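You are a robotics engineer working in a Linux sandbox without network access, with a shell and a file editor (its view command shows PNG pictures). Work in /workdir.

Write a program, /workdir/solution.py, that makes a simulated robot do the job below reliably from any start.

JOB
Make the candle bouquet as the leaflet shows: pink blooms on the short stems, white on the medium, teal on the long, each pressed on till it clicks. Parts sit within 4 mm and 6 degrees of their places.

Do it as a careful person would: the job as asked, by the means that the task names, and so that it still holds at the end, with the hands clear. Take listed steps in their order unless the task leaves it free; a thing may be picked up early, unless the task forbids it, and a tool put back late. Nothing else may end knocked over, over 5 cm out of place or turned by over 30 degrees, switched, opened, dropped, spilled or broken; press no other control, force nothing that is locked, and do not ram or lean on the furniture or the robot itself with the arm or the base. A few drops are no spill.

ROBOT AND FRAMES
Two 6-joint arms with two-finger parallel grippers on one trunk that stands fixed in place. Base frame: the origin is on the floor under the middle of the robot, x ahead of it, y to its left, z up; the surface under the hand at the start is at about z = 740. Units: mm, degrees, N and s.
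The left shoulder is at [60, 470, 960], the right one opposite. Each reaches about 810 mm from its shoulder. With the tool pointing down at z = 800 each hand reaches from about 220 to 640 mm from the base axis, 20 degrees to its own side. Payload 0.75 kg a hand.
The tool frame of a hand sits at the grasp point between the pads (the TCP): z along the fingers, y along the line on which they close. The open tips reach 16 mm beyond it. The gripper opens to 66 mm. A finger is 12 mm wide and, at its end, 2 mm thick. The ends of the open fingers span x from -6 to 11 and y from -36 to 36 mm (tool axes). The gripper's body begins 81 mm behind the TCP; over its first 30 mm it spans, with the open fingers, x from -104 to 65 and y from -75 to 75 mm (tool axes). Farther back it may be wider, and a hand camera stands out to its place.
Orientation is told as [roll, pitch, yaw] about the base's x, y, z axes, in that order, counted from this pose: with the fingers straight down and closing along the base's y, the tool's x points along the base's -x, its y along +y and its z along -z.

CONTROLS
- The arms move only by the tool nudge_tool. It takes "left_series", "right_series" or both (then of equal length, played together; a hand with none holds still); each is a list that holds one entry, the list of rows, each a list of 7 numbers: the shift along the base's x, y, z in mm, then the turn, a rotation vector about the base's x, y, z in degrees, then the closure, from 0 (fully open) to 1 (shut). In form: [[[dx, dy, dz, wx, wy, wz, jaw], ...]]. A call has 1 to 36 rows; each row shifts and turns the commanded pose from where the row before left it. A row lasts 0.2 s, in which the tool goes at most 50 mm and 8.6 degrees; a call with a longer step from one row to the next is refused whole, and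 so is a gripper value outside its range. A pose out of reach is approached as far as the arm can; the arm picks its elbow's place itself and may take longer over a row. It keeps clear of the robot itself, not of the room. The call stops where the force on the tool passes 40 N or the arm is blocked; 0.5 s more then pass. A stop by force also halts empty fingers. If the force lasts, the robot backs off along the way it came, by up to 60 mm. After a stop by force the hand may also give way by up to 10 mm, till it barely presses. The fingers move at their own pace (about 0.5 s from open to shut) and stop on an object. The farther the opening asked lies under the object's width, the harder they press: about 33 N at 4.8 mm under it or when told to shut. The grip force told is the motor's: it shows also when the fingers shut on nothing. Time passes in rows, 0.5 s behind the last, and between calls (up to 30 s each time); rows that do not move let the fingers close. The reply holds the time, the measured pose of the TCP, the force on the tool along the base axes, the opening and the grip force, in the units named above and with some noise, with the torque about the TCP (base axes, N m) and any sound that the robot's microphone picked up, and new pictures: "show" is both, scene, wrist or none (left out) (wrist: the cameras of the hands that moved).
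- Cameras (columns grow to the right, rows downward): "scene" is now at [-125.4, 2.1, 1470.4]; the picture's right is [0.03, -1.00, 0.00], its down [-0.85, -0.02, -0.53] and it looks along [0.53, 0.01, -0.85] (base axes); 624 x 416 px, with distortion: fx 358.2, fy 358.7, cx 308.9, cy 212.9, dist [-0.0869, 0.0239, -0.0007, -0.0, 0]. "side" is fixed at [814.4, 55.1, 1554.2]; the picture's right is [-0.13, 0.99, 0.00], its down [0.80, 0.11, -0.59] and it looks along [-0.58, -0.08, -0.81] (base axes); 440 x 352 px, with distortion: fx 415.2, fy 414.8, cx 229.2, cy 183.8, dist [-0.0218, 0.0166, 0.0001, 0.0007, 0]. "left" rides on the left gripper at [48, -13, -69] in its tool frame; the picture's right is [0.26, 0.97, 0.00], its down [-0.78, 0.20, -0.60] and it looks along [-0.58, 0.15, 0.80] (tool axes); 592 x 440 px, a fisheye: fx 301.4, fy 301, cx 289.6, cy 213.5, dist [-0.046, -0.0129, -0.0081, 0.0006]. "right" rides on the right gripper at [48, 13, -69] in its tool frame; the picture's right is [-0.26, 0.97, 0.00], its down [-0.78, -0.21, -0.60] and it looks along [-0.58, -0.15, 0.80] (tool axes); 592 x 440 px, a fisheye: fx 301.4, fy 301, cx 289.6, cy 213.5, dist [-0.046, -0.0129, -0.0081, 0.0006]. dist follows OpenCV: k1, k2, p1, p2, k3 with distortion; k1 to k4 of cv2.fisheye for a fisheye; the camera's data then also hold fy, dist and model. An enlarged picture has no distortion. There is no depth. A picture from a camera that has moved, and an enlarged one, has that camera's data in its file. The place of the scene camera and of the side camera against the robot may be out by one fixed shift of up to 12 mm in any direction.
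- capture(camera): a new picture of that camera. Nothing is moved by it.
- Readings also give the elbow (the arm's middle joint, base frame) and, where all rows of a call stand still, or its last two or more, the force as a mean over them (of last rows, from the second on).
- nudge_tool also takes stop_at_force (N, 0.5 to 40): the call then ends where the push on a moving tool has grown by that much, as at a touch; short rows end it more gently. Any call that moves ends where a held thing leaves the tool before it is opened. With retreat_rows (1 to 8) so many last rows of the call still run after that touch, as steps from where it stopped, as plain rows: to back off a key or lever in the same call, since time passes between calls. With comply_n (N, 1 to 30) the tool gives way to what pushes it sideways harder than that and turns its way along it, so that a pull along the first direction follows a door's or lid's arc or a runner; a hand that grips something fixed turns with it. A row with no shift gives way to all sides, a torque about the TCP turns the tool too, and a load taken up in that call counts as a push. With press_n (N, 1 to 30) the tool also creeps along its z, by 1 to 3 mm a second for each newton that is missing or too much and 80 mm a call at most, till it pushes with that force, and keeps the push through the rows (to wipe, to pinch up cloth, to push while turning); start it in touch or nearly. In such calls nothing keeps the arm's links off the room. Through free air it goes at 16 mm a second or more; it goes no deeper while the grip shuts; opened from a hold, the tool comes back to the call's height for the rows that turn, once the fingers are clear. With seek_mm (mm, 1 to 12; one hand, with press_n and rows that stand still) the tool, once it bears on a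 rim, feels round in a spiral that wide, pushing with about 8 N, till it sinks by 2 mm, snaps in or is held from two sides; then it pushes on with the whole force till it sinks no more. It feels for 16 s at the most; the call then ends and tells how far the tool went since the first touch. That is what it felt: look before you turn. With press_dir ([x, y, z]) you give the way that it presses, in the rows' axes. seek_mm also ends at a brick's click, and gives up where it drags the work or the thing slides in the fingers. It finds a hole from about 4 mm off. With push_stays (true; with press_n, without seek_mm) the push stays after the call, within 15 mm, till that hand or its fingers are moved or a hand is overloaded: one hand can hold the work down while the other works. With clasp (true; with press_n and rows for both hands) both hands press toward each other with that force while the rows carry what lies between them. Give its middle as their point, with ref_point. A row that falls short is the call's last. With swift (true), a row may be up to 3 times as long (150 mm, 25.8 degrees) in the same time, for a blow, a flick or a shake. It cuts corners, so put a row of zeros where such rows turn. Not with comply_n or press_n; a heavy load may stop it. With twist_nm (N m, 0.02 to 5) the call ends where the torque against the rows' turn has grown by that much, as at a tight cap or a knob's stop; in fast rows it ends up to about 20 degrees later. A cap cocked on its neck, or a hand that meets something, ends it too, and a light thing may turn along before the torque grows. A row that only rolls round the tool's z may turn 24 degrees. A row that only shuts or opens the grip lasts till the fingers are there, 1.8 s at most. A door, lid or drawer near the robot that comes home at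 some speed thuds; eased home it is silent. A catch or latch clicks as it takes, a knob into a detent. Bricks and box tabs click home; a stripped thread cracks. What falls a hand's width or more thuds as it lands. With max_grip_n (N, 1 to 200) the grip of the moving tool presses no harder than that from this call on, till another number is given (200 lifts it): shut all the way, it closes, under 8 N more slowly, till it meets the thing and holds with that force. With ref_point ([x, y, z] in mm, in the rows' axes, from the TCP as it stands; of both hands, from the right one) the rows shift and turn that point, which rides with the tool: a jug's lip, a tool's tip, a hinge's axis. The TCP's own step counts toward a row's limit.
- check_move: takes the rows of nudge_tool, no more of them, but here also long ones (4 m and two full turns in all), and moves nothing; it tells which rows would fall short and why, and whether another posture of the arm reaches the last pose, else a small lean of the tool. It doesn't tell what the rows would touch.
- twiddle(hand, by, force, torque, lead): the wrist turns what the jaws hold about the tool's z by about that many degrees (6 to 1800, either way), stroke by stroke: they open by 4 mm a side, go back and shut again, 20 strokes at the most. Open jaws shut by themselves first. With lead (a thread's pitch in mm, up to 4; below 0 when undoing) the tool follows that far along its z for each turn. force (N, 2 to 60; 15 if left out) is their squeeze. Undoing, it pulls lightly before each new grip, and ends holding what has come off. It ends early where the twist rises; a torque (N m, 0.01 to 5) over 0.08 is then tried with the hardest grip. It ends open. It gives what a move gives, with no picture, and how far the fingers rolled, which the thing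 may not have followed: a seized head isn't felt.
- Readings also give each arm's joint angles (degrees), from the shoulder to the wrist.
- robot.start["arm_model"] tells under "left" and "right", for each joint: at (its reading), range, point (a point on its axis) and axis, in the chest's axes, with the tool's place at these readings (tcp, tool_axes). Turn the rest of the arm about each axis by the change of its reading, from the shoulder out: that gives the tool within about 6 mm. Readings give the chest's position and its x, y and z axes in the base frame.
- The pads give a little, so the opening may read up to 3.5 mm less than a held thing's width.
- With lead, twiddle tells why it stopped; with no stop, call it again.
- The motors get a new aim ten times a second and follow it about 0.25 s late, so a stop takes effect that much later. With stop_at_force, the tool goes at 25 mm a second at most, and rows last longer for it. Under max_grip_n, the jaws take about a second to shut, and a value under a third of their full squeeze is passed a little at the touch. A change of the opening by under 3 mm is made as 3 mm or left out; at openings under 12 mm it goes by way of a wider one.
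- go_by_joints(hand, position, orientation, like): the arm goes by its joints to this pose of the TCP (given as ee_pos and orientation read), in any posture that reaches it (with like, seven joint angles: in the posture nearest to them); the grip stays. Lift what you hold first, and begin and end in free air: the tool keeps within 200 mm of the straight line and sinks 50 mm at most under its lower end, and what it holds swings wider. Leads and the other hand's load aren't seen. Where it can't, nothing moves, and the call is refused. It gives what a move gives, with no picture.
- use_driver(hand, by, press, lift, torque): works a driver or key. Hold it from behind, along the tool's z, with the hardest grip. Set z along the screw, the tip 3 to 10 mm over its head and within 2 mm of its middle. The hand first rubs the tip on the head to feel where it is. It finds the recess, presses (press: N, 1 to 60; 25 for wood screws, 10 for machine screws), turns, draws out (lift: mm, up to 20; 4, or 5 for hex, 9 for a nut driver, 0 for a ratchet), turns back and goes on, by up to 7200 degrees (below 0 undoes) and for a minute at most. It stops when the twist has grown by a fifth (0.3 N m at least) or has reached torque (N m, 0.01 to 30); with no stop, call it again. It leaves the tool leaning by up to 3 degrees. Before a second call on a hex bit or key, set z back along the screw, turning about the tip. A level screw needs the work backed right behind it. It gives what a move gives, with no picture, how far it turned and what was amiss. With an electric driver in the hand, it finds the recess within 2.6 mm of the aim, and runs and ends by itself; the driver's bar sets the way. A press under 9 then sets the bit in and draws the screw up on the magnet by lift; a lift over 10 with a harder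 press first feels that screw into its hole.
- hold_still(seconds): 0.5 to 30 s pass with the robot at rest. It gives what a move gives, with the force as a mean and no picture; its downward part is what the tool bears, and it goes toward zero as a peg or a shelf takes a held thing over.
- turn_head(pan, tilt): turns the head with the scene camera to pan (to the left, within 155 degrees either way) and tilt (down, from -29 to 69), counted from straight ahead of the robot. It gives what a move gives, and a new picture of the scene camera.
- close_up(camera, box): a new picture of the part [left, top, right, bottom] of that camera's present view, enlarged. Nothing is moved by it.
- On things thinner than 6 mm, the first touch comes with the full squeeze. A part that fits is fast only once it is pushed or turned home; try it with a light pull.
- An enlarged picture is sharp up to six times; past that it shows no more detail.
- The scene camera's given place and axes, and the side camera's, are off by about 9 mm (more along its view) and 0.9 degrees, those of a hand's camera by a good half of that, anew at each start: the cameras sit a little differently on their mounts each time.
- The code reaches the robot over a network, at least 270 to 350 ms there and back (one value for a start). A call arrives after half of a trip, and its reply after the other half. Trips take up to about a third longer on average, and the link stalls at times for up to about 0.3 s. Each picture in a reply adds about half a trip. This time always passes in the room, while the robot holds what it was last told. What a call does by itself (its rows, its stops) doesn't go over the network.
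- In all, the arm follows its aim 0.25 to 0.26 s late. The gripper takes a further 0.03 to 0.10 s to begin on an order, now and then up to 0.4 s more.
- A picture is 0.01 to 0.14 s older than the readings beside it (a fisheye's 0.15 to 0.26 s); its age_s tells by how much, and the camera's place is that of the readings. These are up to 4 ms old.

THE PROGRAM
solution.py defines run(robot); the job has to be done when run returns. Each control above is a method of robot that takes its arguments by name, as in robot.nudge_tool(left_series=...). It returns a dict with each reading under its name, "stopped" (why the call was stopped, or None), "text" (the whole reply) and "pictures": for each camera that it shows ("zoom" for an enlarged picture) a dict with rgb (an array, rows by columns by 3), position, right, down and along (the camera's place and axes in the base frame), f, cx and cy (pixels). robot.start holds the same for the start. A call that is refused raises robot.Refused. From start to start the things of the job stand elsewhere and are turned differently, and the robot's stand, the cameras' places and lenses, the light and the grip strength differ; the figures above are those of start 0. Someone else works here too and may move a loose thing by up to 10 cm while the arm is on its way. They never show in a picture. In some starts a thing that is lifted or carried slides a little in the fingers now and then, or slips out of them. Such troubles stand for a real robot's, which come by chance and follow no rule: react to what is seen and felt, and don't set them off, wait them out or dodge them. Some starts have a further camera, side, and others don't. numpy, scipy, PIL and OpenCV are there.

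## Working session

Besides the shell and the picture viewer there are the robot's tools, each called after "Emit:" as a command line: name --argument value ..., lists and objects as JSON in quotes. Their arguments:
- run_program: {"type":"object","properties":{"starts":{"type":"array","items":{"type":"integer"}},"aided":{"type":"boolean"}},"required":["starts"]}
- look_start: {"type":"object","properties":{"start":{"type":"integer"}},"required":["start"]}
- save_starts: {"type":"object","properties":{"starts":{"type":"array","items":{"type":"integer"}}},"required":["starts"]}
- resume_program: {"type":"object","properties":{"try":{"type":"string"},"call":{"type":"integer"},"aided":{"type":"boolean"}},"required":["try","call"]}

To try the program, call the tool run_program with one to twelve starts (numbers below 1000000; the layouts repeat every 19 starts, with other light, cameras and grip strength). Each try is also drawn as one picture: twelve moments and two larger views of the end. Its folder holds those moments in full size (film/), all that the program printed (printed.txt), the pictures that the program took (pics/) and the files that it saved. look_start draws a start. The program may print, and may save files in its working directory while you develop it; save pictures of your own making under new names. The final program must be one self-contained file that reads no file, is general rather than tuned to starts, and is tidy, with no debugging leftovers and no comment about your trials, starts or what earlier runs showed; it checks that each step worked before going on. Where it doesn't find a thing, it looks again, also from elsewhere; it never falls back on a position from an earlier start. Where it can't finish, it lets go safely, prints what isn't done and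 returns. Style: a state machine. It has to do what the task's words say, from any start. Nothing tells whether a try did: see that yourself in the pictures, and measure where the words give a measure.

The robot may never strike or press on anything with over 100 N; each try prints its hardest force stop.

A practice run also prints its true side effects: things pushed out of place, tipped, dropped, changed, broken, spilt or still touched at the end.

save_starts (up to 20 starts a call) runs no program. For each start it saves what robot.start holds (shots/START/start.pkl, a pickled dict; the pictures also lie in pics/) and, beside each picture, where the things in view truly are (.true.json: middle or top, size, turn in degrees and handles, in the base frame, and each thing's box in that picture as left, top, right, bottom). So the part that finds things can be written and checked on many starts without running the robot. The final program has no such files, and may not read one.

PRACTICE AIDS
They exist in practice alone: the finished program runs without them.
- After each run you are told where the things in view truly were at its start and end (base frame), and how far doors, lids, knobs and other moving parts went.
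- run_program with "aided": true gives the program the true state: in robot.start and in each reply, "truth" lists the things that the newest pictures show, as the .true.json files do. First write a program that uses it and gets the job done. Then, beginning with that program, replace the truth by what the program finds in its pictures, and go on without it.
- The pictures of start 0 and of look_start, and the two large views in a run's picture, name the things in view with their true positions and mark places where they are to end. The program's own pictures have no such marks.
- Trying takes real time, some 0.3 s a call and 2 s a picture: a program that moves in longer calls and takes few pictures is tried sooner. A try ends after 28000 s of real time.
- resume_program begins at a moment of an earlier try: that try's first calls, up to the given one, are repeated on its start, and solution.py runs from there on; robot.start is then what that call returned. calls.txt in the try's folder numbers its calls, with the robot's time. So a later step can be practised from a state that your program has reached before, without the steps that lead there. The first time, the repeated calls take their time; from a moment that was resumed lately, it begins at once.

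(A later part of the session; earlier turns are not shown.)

```bash
cd /workdir && ls runs | tail -30 && cat runs/031_start59/notes.txt | head -120
```

```text
029_start47
029_start48
029_start49
029_start50
029_start51
029_start52
030_start42
030_start50
030_start53
030_start54
030_start55
030_start56
030_start57
030_start58
030_start59
030_start60
030_start61
030_start62
031_start59
031_start63
031_start64
031_start65
031_start66
031_start67
031_start68
031_start69
031_start70
031_start71
031_start72
031_start73
[0 0s] == PREPARE
[6 10s] planter [ 2.23 -1.24 -0.89  0.7  -0.16  1.09] 210 1.0
[8 10s] survey planter [454.32 -57.25] 85.1 rack [375.91 167.32] -2 leaflet (array([660., -16.]), -9) [('w', 414, 54), ('t', 322, -200), ('w', 586, -62), ('p', 570, 12), ('p', 466, -268)]
[9 10s]    errors [('pl', [11, 4]), ('lo', [15, 2]), ('wh', [14, 5]), ('te', [9, 6]), ('wh', [10, 1]), ('pi', [12, 2]), ('pi', [6, 4])]
[10 19s] empty 0.0
[13 27s] mount left [ 5.34 -6.64 -8.13 -0.24 -0.42 -0.21] 85 0.66
[14 27s] planter [ 2.4   0.2  -5.81 -2.5   1.79  2.62] 182 0.95
[14 27s] offset left [-11.28   2.66  -0.53] [-8.29  7.03  0.  ] [-2.9  -0.69  0.77] [0.95 1.   1.06]
[16 38s] empty 0.0
[19 44s] mount right [-1.1  -5.56  1.3   0.12  0.32  0.11] 125 0.98
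[20 44s] planter [-1.41 -1.69  1.03  0.63 -1.46  0.27] 178 0.94
[20 44s] offset right [-7.77  2.35  3.42] [-10.35   1.23   0.  ] [-1.35  0.74  0.4 ] [0.92 1.   1.08]
[21 50s] == SURVEY
[22 50s] planter [ 0.09  0.09 -0.12  0.04 -0.02  0.01] 210 1.0
[24 50s] survey planter [445.09 -53.03] 85.1 rack [366.91 170.32] -2 leaflet (array([646., -16.]), -7) [('w', 404, 58), ('t', 312, -196), ('w', 576, -58), ('p', 458, -264), ('p', 562, 16)]
[25 50s]    errors [('pl', [2, 8]), ('lo', [6, 5]), ('wh', [4, 9]), ('te', [-1, 10]), ('wh', [0, 5]), ('pi', [-2, 8]), ('pi', [4, 6])]
[25 50s] == PLAN
[25 50s] move short left ('slot', 0) 2 40.0 -74.32 -73.09 1.76
[25 50s] == FETCH
[27 76s] rack shift [ 0.  4. 10.] 2.61
[27 76s] stem [  5.56 -20.5   -4.25  -3.36  -0.2   -0.  ] 104 0.96 [1.   2.77 0.49 1.57 0.59 1.  ]
[27 76s] station 0 seen [372.07 160.76 746.91] planned [366.91 170.32 745.  ] miss [  7.75 -12.51   5.01  -2.94  -1.18  -0.1 ] trim [-3.52  2.61  1.1 ]
[29 79s] stem [-1.14  2.01  0.55 -0.14  0.56  0.  ] 105 0.99 [0.32 0.95 0.19 0.61 0.21 1.  ]
[29 79s] station 1 seen [370.67 161.89 748.68] planned [366.91 170.32 745.  ] miss [  4.24 -20.68 -48.92  -0.     0.58  -0.1 ] trim [-3.95  2.6   1.48]
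[32 84s] stem [ 0.49 -0.77 -0.29  0.21 -0.06  0.  ] 103 0.92 [0.34 1.01 0.06 0.66 0.22 1.  ]
[32 84s] station 2 seen [369.25 160.17 748.86] planned [366.91 170.32 745.  ] miss [  5.25 -28.53 -13.24   0.34   0.1   -0.19] trim [-3.86  2.41  1.41]
[34 87s] stem [-1.23  1.77  0.37  1.2   0.41 -0.  ] 101 0.99 [0.29 0.86 0.05 0.57 0.2  1.  ]
[34 87s] station 2 seen [365.69 159.63 749.74] planned [366.91 170.32 745.  ] miss [-3.01 -0.57  0.74  1.    0.26  0.08] trim [-3.89  1.14  1.5 ]
[36 89s] stem [ 0.1   0.15  0.1   0.05 -0.1   0.  ] 98 0.97 [0.35 0.88 0.05 0.58 0.24 1.  ]
[36 89s] station 2 seen [365.68 159.73 749.84] planned [366.91 170.32 745.  ] miss [ 0.88  0.13  0.64 -0.33 -0.13 -0.15] trim [-3.81  1.12  1.43]
[37 92s] width 6.0
[39 96s] == PLANT
[43 107s] planter [-0.13  0.   -0.22  0.01 -0.03  0.01] 175 0.83
[44 107s] planter [-1.5  -3.82  4.38 -0.79 -0.14  0.2 ] 144 0.87
[44 107s] stem [-0.97 -1.07  0.6   0.13 -0.62  0.  ] 120 0.89 [0.1  0.1  0.13 0.27 0.25 1.  ]
[44 107s] drift [-1.61 10.8  -7.4 ] share 0.89 trim [-4.28  1.07  1.84]
[44 107s]    stem error [0.17 0.9  0.48] tilt 3.8 4
[44 107s] miss 28.0 [ 0.44 12.86  8.59] 3.8
[46 110s] planter [-0.06 -0.09  0.18 -0.    0.05 -0.03] 157 0.75
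[47 110s] planter [ 0.01 -0.05  0.01  0.01  0.02  0.01] 144 0.87
[47 110s] stem [ 0.68  0.19 -0.51  0.11 -0.13  0.  ] 124 0.92 [0.07 0.1  0.12 0.26 0.19 1.  ]
[47 110s] drift [-2.06 10.87 -5.91] share 0.92 trim [-4.41  1.14  1.94]
[47 110s]    stem error [-0.63  0.8   0.6 ] tilt 2.14 2
[47 110s] miss 7.0 [ 0.1   1.01 21.64] 2.14
[50 114s] planter [ 0.02 -0.   -0.06 -0.02  0.03 -0.  ] 159 0.76
[51 114s] planter [-0.04  0.07 -0.03 -0.03 -0.05 -0.02] 141 0.85
[51 114s] stem [ 0.53 -0.74  0.12  0.01 -0.14  0.  ] 127 0.93 [0.07 0.1  0.12 0.27 0.2  1.  ]
[51 114s] drift [-1.67 11.12 -5.79] share 0.93 trim [-4.51  1.11  2.02]
[51 114s]    stem error [-0.08  0.53  0.14] tilt 0.46 0
[51 114s] miss 7.0 [1.1  0.61 1.14] 0.46
[52 118s] sink -10.0 [-0.3   0.19  1.16] [ 1.3 -0.6  1.8]
[53 118s] planter [ 0.03 -0.    0.    0.03 -0.08  0.  ] 157 0.75
[54 118s] planter [ 0.   -0.01 -0.    0.02 -0.    0.01] 128 0.77
[54 118s] stem [ 0.11 -0.26  0.   -0.15 -0.42  0.  ] 73 0.87 [0.17 0.28 0.5  0.56 0.33 1.  ]
[55 123s] sink -34.0 [ 0.49 -0.43  1.55] [-4.4  5.8  1.9]
[59 128s] planter [-0.13  0.02  0.11  0.03  0.02 -0.03] 172 0.82
[60 128s] planter [-0.12 -0.09  0.07 -0.    0.01 -0.04] 135 0.81
[60 128s] stem [ 0.19 -0.06 -0.8  -0.1  -0.07  0.  ] 192 0.99 [0.18 0.26 0.07 0.2  0.14 1.  ]
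[60 128s] standing 0.2
[60 128s] == SURVEY
[63 141s] planter [ 0.01 -0.01 -0.25  0.08 -0.07 -0.05] 196 1.0
[65 141s] survey planter [445.1  -53.04] 85.0 rack [366.91 170.32] -2 leaflet (array([646., -16.]), -7) [('w', 404, 58), ('t', 312, -196), ('w', 576, -58), ('p', 458, -264), ('p', 562, 16)]
[66 141s]    errors [('pl', [2, 8]), ('lo', [6, 5]), ('wh', [4, 9]), ('te', [-1, 10]), ('wh', [0, 5]), ('pi', [-2, 8]), ('pi', [4, 6])]
[66 141s] == PLAN
[66 141s] move short left ('slot', 1) 4 40.0 -75.54 -79.14 1.09
[66 141s] == FETCH
[69 156s] rack shift [ 4. -4.  5.] 2.57
[69 156s] stem [ 4.29 -9.1  -1.45 -2.06 -1.5   0.  ] 103 0.96 [0.84 2.33 0.46 1.47 0.54 1.  ]
[69 156s] station 0 seen [417.36 159.92 745.85] planned [412.18 168.74 745.  ] miss [ 6.28 -9.86  4.65 -1.47 -2.36  0.43] trim [-3.85  3.45  1.27]
[69 156s] station 1 seen [417.36 159.92 745.85] planned [412.18 168.74 745.  ] miss [ 12.27 -33.1  -46.35  -1.47  -2.36   0.43] trim [-3.85  3.45  1.27]
[72 162s] stem [-1.07  3.33  0.64  1.77  0.71  0.  ] 99 0.96 [0.33 1.12 0.07 0.75 0.23 1.  ]
[72 162s] station 2 seen [413.86 159.68 749.94] planned [412.18 168.74 745.  ] miss [  1.46 -25.42  -9.86   1.71   0.93  -0.06] trim [-4.01  1.56  1.49]
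[74 164s] stem [-0.31  1.34  0.56  0.49  0.09  0.  ] 101 0.99 [0.29 0.86 0.05 0.57 0.2  1.  ]
[74 164s] station 2 seen [410.71 159.43 750.03] planned [412.18 168.74 745.  ] miss [-2.49 -1.07  0.23  0.83  0.39  0.24] trim [-3.98  1.06  1.48]
[76 166s] stem [-0.12  0.38  0.3   0.16 -0.03  0.  ] 97 0.96 [0.34 0.88 0.05 0.57 0.22 1.  ]
[76 166s] station 2 seen [410.55 159.65 750.32] planned [412.18 168.74 745.  ] miss [ 0.45 -0.75 -0.08  0.18 -0.43  0.1 ] trim [-3.93  0.92  1.44]
[77 169s] width 6.2
[79 173s] == PLANT
[83 183s] planter [-0.2   0.09  0.01  0.03 -0.03  0.01] 196 1.0
[84 183s] planter [-0.52 -2.88  3.43 -0.46 -0.03  0.22] 157 0.9
[84 183s] stem [-0.28  0.69  0.94  1.33  0.66 -0.  ] 117 0.86 [0.17 0.17 0.23 0.41 0.4  1.  ]
[84 183s] drift [ 0.4   7.31 -6.88] share 0.86 trim [-3.65  2.35  1.13]
[84 183s]    stem error [ 1.25 -0.9   0.44] tilt 4.5 5
[84 183s] miss 28.0 [-1.42  8.67 28.58] 4.5
[86 186s] planter [-0.08  0.    0.05  0.01  0.02 -0.01] 196 1.0
[87 186s] planter [-0.01  0.05 -0.06 -0.01 -0.02  0.02] 152 0.87
[87 186s] stem [ 0.79 -0.05 -1.94 -0.65 -0.27  0.  ] 124 0.91 [0.14 0.14 0.21 0.37 0.33 1.  ]
[87 186s] drift [-0.08  7.94 -6.88] share 0.91 trim [-3.75  1.66  1.25]
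[87 186s]    stem error [ 0.16 -0.83  0.67] tilt 2.97 3
[87 186s] miss 7.0 [ 0.51  1.01 21.73] 2.97
[91 193s] planter [ 0.03 -0.02 -0.07 -0.02 -0.   -0.  ] 195 0.99
[92 193s] planter [-0.01  0.15  0.06 -0.    0.   -0.  ] 156 0.9
[92 193s] stem [ 0.35  0.76 -1.43  0.55 -0.92  0.  ] 126 0.92 [0.12 0.11 0.18 0.29 0.29 1.  ]
[92 193s] drift [-0.69  8.13 -6.3 ] share 0.92 trim [-4.52  2.05  1.89]
[92 193s]    stem error [-0.35 -0.81  0.12] tilt 0.96 0
[92 193s] miss 7.0 [-0.6  -0.24  0.13] 0.96
[93 196s] sink -10.0 [-0.33  0.89 -2.08] [-4.   3.4  1.3]
[94 196s] planter [ 0.19 -0.06 -0.22 -0.   -0.02 -0.01] 192 0.98
[95 196s] planter [-0.03  0.07 -0.02  0.01 -0.04 -0.02] 140 0.8
[95 196s] stem [ 0.27 -0.33 -0.   -0.13 -0.69  0.  ] 66 0.87 [0.28 0.36 0.5  0.71 0.51 1.  ]
[96 200s] sink -34.0 [ 0.55 -0.39  1.53] [ 0.8 -0.4  2.8]
[100 206s] planter [-0.    0.03  0.18 -0.   -0.   -0.03] 192 0.98
[101 206s] planter [ 0.09 -0.11 -0.    0.01 -0.   -0.05] 154 0.89
[101 206s] stem [-0.42 -0.31  0.13 -0.12  0.08  0.  ] 183 0.92 [0.32 0.31 0.12 0.24 0.24 1.  ]
[101 206s] standing 0.13
[101 206s] == SURVEY
[104 217s] planter [ 0.03  0.01 -0.19  0.11 -0.06 -0.04] 187 0.99
[106 217s] survey planter [445.13 -53.03] 85.0 rack [366.91 170.32] -2 leaflet (array([646., -16.]), -7) [('w', 404, 58), ('t', 312, -196), ('w', 576, -58), ('p', 458, -264), ('p', 562, 16)]
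[107 217s]    errors [('pl', [2, 8]), ('lo', [6, 5]), ('wh', [4, 9]), ('te', [-1, 10]), ('wh', [0, 5]), ('pi', [-2, 8]), ('pi', [4, 6])]
[107 217s] == PLAN
[107 217s] move pink right ('loose', 3) 4 40.0 -7.63 31.68 0.87
[107 217s] == FETCH
[109 229s] bloom [-4.45  2.13  3.15  2.77  1.72 -0.  ] 72 0.96 [0.99 0.45 0.6  0.82 0.81 1.  ]
[109 229s] station 0 seen [ 453.57 -267.19  740.97] planned [ 458. -264.  740.] miss [-1.75 -0.24  4.77  3.71  1.27 -0.12] trim [ 0.61 -1.34 -1.17]
[109 229s] station 1 seen [ 453.57 -267.19  740.97] planned [ 458. -264.  740.] miss [ 18.07  -2.89 -35.23   3.71   1.27  -0.12] trim [ 0.61 -1.34 -1.17]
[112 233s] bloom [-0.61  0.53  0.75  0.09  0.39  0.  ] 71 0.95 [0.61 0.3  0.25 0.49 0.5  1.  ]
[112 233s] station 2 seen [ 452.15 -268.25  740.52] planned [ 458. -264.  740.] miss [ -1.75  -1.15 -24.48  -0.41   0.53   0.07] trim [ 0.63 -1.74 -1.19]
[114 236s] bloom [-0.31 -0.07  0.03 -1.47 -0.61 -0.  ] 107 0.91 [0.13 0.11 0.06 0.27 0.3  1.  ]
[114 236s] station 2 seen [ 452.67 -269.08  739.57] planned [ 458. -264.  740.] miss [ 0.97  0.52 -0.93 -1.17 -0.61  0.19] trim [-0.43 -0.92 -0.32]
[115 238s] width 43.8
```

```bash
cd /workdir && wc -l src/* && cat src/a_head.py src/b_arm.py
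```

```text
   90 src/a_head.py
  160 src/b_arm.py
  293 src/c_vision.py
  141 src/d_parts.py
   96 src/e_scene.py
  335 src/f_plan.py
  219 src/g_eyes.py
  530 src/h_job.py
 1864 total
"""Builds the candle bouquet: stems into the planter, blooms onto the stems, in the leaflet's order."""
import copy
import enum
import itertools

import cv2
import numpy as np
from scipy.ndimage import map_coordinates
from scipy.spatial.transform import Rotation

# ---------------------------------------------------------------- small geometry (mm, degrees)

UP = np.array([0.0, 0.0, 1.0])
TOOL_DOWN = np.diag([-1.0, 1.0, -1.0])


def rot(vector):
    return cv2.Rodrigues(np.radians(np.asarray(vector, float)))[0]


def rotvec(matrix):
    return np.degrees(Rotation.from_matrix(matrix).as_rotvec())


def unit(v):
    return v / np.maximum(np.linalg.norm(v, axis=-1, keepdims=True), 1e-9)


def wrap(angle, period=360.0):
    return (angle + period / 2) % period - period / 2


def heading(azimuth):
    angle = np.radians(azimuth)
    return np.stack([np.cos(angle), np.sin(angle), 0 * angle], axis=-1)


def azimuth_of(v):
    return np.degrees(np.arctan2(v[1], v[0]))


def angle_between(a, b):
    return np.degrees(np.arccos(np.clip(unit(a) @ unit(b), -1, 1)))


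def turn_onto(a, b):
    """The smallest rotation that takes direction a to direction b."""
    return rot(unit(np.cross(a, b)) * angle_between(a, b))


def attitude(azimuth, tilt):
    """Tool axes with level jaws and the fingers leaning by tilt from straight down toward azimuth."""
    azimuth, tilt = np.broadcast_arrays(azimuth, np.radians(tilt))
    fingers = np.sin(tilt)[..., None] * heading(azimuth) - np.cos(tilt)[..., None] * UP
    jaws = heading(azimuth + 90.0)
    return np.stack([np.cross(jaws, fingers), jaws, fingers], axis=-1)


class Pose:
    """A rigid placement: a @ b chains placements, a(points) maps points."""

    def __init__(self, p=(0, 0, 0), R=np.eye(3)):
        self.p, self.R = np.array(p, float), np.array(R, float)

    def __matmul__(self, other):
        return Pose(self(other.p), self.R @ other.R)

    def __call__(self, points):
        return np.asarray(points, float) @ self.R.T + self.p

    def inv(self):
        return Pose(-self.p @ self.R, self.R.T)

    def shifted(self, d):
        return Pose(self.p + d, self.R)

    def nudged(self, x):
        """Shifted by x[:3] and turned about its own origin by x[3:], along the outer axes."""
        return Pose(self.p + x[:3], rot(x[3:6]) @ self.R)

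    def turned(self, R):
        return Pose(self.p, R @ self.R)

    def minus(self, other):
        return np.r_[self.p - other.p, rotvec(self.R @ other.R.T)]


class Trouble(Exception):
    """A step didn't work; it may be tried again."""


# ---------------------------------------------------------------- arms

HANDS = ("left", "right")
SIDE = {"left": 1.0, "right": -1.0}
OTHER = {"left": "right", "right": "left"}
SHOULDER = {"left": np.array([60.0, 470.0, 960.0]), "right": np.array([60.0, -470.0, 960.0])}
UPPER_ARM, FOREARM, HAND_LENGTH, ELBOW_OFFSET = 305.85, 300.0, 199.7, 11.23
LONGEST_REACH = 589.0
FLANGE = np.array([[0.0, 0.0, 1.0], [0.0, 1.0, 0.0], [-1.0, 0.0, 0.0]])
JOINT_LOW = np.array([-165.0, -95.0, 15.0, -160.0, 10.0, -165.0])
JOINT_HIGH = np.array([165.0, 68.5, 165.0, 160.0, 117.0, 165.0])
FRICTION_BAND = np.array([0.14, 0.85, 0.38, 0.15, 0.2, 0.15])
STIFFNESS = np.array([1.15, 4.2, 6.4, 0.6, 1.8, 0.6])  # N m per degree
FULL_OPENING = 66.0
GRIP_FORCE = 20.0  # N; wax doesn't bear the full squeeze


def elbow_of(hand, q):
    waist, lean = np.radians(-SIDE[hand] * q[..., 0]), np.radians(q[..., 1] + ELBOW_OFFSET)
    return SHOULDER[hand] + UPPER_ARM * np.stack([np.cos(waist) * np.sin(lean), np.sin(waist) * np.sin(lean), np.cos(lean)], axis=-1)


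def wrist_of(pose):
    return pose.p - HAND_LENGTH * pose.R[..., 2]


def spare_reach(hand, pose):
    return LONGEST_REACH - np.linalg.norm(wrist_of(pose) - SHOULDER[hand], axis=-1)


def forward(hand, q):
    """The tool's pose at joint angles q."""
    s = SIDE[hand]
    forearm = rot([0, 0, -s * q[0]]) @ rot([0, q[1] + q[2] - 90, 0])
    R = forearm @ rot([-s * q[3], 0, 0]) @ rot([0, q[4], 0]) @ rot([-s * q[5], 0, 0]) @ FLANGE
    return Pose(elbow_of(hand, q) + FOREARM * forearm[:, 0] + HAND_LENGTH * R[:, 2], R)


def inverse(hand, pose):
    """Joint angles for one pose or many, with the elbow up and the wrist bent forward; NaN beyond the arm's length."""
    s, w = SIDE[hand], wrist_of(pose) - SHOULDER[hand]
    d = np.linalg.norm(w, axis=-1)
    d = np.where((d > 30) & (d < UPPER_ARM + FOREARM), d, np.nan)
    waist = np.arctan2(w[..., 1], w[..., 0])
    lean = np.arctan2(np.hypot(w[..., 0], w[..., 1]), w[..., 2]) - np.arccos((UPPER_ARM**2 + d * d - FOREARM**2) / (2 * UPPER_ARM * d))
    bend = np.arccos((d * d - UPPER_ARM**2 - FOREARM**2) / (2 * UPPER_ARM * FOREARM))
    across = np.stack([-np.sin(waist), np.cos(waist), 0 * waist], axis=-1)
    along = np.stack([np.cos(waist) * np.sin(lean + bend), np.sin(waist) * np.sin(lean + bend), np.cos(lean + bend)], axis=-1)
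    M = np.stack([along, across, np.cross(along, across)], axis=-2) @ pose.R @ FLANGE.T
    q = np.stack([-s * waist, lean, bend, -s * np.arctan2(M[..., 1, 0], -M[..., 2, 0]),
                  np.arccos(np.clip(M[..., 0, 0], -1, 1)), -s * np.arctan2(M[..., 0, 1], M[..., 0, 2])], axis=-1)
    return np.degrees(q) + [0, -ELBOW_OFFSET, ELBOW_OFFSET, 0, 0, 0]


def reaches(hand, pose):
    q = inverse(hand, pose)
    return np.all((q > JOINT_LOW) & (q < JOINT_HIGH), axis=-1) & (spare_reach(hand, pose) > 0)


class Arm:
    """One arm. Its joints are springs that stick, so commands lead them by a friction band and by the load."""

    def __init__(self, robot, name):
        self.robot, self.name = robot, name
        self.slack, self.opening, self.sounds = np.zeros(6), FULL_OPENING, ""
        self.read(robot.start)

    def band(self, q):
        """The shoulder sticks the more, the farther the arm reaches out."""
        return FRICTION_BAND * [1, np.linalg.norm((forward(self.name, q).p - SHOULDER[self.name])[:2]) / 560, 1, 1, 1, 1]

    def read(self, reply):
        key = self.name + "_"
        turn = Rotation.from_euler("xyz", reply[key + "orientation"], degrees=True).as_matrix()
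        self.pose = Pose(reply[key + "ee_pos"], turn @ TOOL_DOWN)
        told = np.array(reply[key + "joint angles"])[[0, 1, 3, 4, 5, 6]]
        exact = inverse(self.name, self.pose)
        self.q = exact if np.abs(exact - told).max() < 1.0 else told
        self.width = reply[key + "grip_width"]
        self.force = np.array(reply.get(key + "mean force", reply[key + "force"]))
        self.sounds += str(reply.get("heard", ""))
        return reply

    def play(self, rows, **options):
        """A move that is cut short leaves the command at the measured pose."""
        rows = [[float(v) for v in row] + [1 - self.opening / FULL_OPENING] for row in rows]
        try:
            reply = self.read(self.robot.nudge_tool(**{self.name + "_series": [rows]}, **options))
        except self.robot.Refused as refusal:
            raise Trouble(f"the {self.name} arm's move was refused: {refusal}")
        if reply["stopped"] or any("out of reach" in key for key in reply):
            self.slack = np.zeros(6)
            raise Trouble(f"the {self.name} arm's move ended early: {reply['stopped'] or 'out of reach'}")

    def grip(self, opening):
        if opening != self.opening or abs(self.width - opening) > 3:
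            self.opening = opening
            self.play([np.zeros(6)] * 2, max_grip_n=GRIP_FORCE)

    def follow(self, path):
        """Goes through these joint angles, one to a row, and learns from where it ends."""
        if np.isnan(path).any():
            raise Trouble(f"the {self.name} arm doesn't reach")
        q, slack, band = self.q, self.slack, self.band(path[-1])
        command, rows = forward(self.name, q + slack), []
        for previous, waypoint in zip([q, *path], path):
            slack = np.where(np.abs(waypoint - previous) > 0.04 / len(path), band * np.sign(waypoint - previous), slack)
            following = forward(self.name, waypoint + slack)
            rows.append(following.minus(command))
            command = following
        self.play(rows + [np.zeros(6)])
        lead = path[-1] + slack - self.q
        slack = np.where((self.q - q) * np.sign(slack) > 0.15, slack, np.clip(lead, -band, band))
        self.slack = slack + 0.4 * np.clip(lead - slack, -0.4, 0.4) * (np.abs(path[-1] - q).max() < 12)

    def swing(self, q):
        """Turns all joints evenly to these angles."""
        poses = [forward(self.name, waypoint) for waypoint in np.linspace(self.q, q, 11)]
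        count = 10 * max(rows_for(b.minus(a), 25.0, 5.0) for a, b in zip(poses, poses[1:]))
        path = np.linspace(self.q, q, int(count) + 3)[1:]
        for part in np.array_split(path, len(path) // 35 + 1):
            self.follow(part)

    def line(self, goal, stride=16.0):
        """Goes straight to a pose, by stride mm a row."""
        way = goal.minus(self.pose)
        count = int(np.clip(np.ceil(rows_for(way, stride, 3.0)), 2, 35))
        self.follow(np.array([inverse(self.name, self.pose.nudged(way * step / count)) for step in range(1, count + 1)]))

    def settle(self, goal, within, stride=16.0):
        for _ in range(3):
            self.line(goal, stride)
            miss = goal.minus(self.pose)
            if np.linalg.norm(miss[:3] * [1, 1, 0.5]) < within and np.linalg.norm(miss[3:]) < max(within, 1.0):
                break

    def lean(self, command):
        """Moves the command from where it leads the joints now to these joint angles."""
        self.play([forward(self.name, command).minus(forward(self.name, self.q + self.slack)) / 3] * 3 + [np.zeros(6)] * 2)
        self.slack = command - self.q

    def push(self, aim, force):
        """Bears straight down with about this force, at the place and in the attitude of aim."""
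        q = inverse(self.name, Pose([*aim.p[:2], self.pose.p[2]], aim.R))
        pose = forward(self.name, q)
        levers = np.array([forward(self.name, q + 0.01 * e).p[2] - pose.p[2] for e in np.eye(6)]) * np.degrees(0.1)
        sinking = inverse(self.name, pose.shifted(-2 * UP)) - q
        self.lean(q - force * levers / STIFFNESS + 0.8 * self.band(q) * np.clip(sinking / 0.05, -1, 1))

    def relax(self):
        self.lean(self.q)

    def heard_click(self):
        return "snap" in self.sounds or "click" in self.sounds


def rows_for(way, stride, turn):
    return max(np.linalg.norm(way[:3]) / stride, np.linalg.norm(way[3:]) / turn)
```

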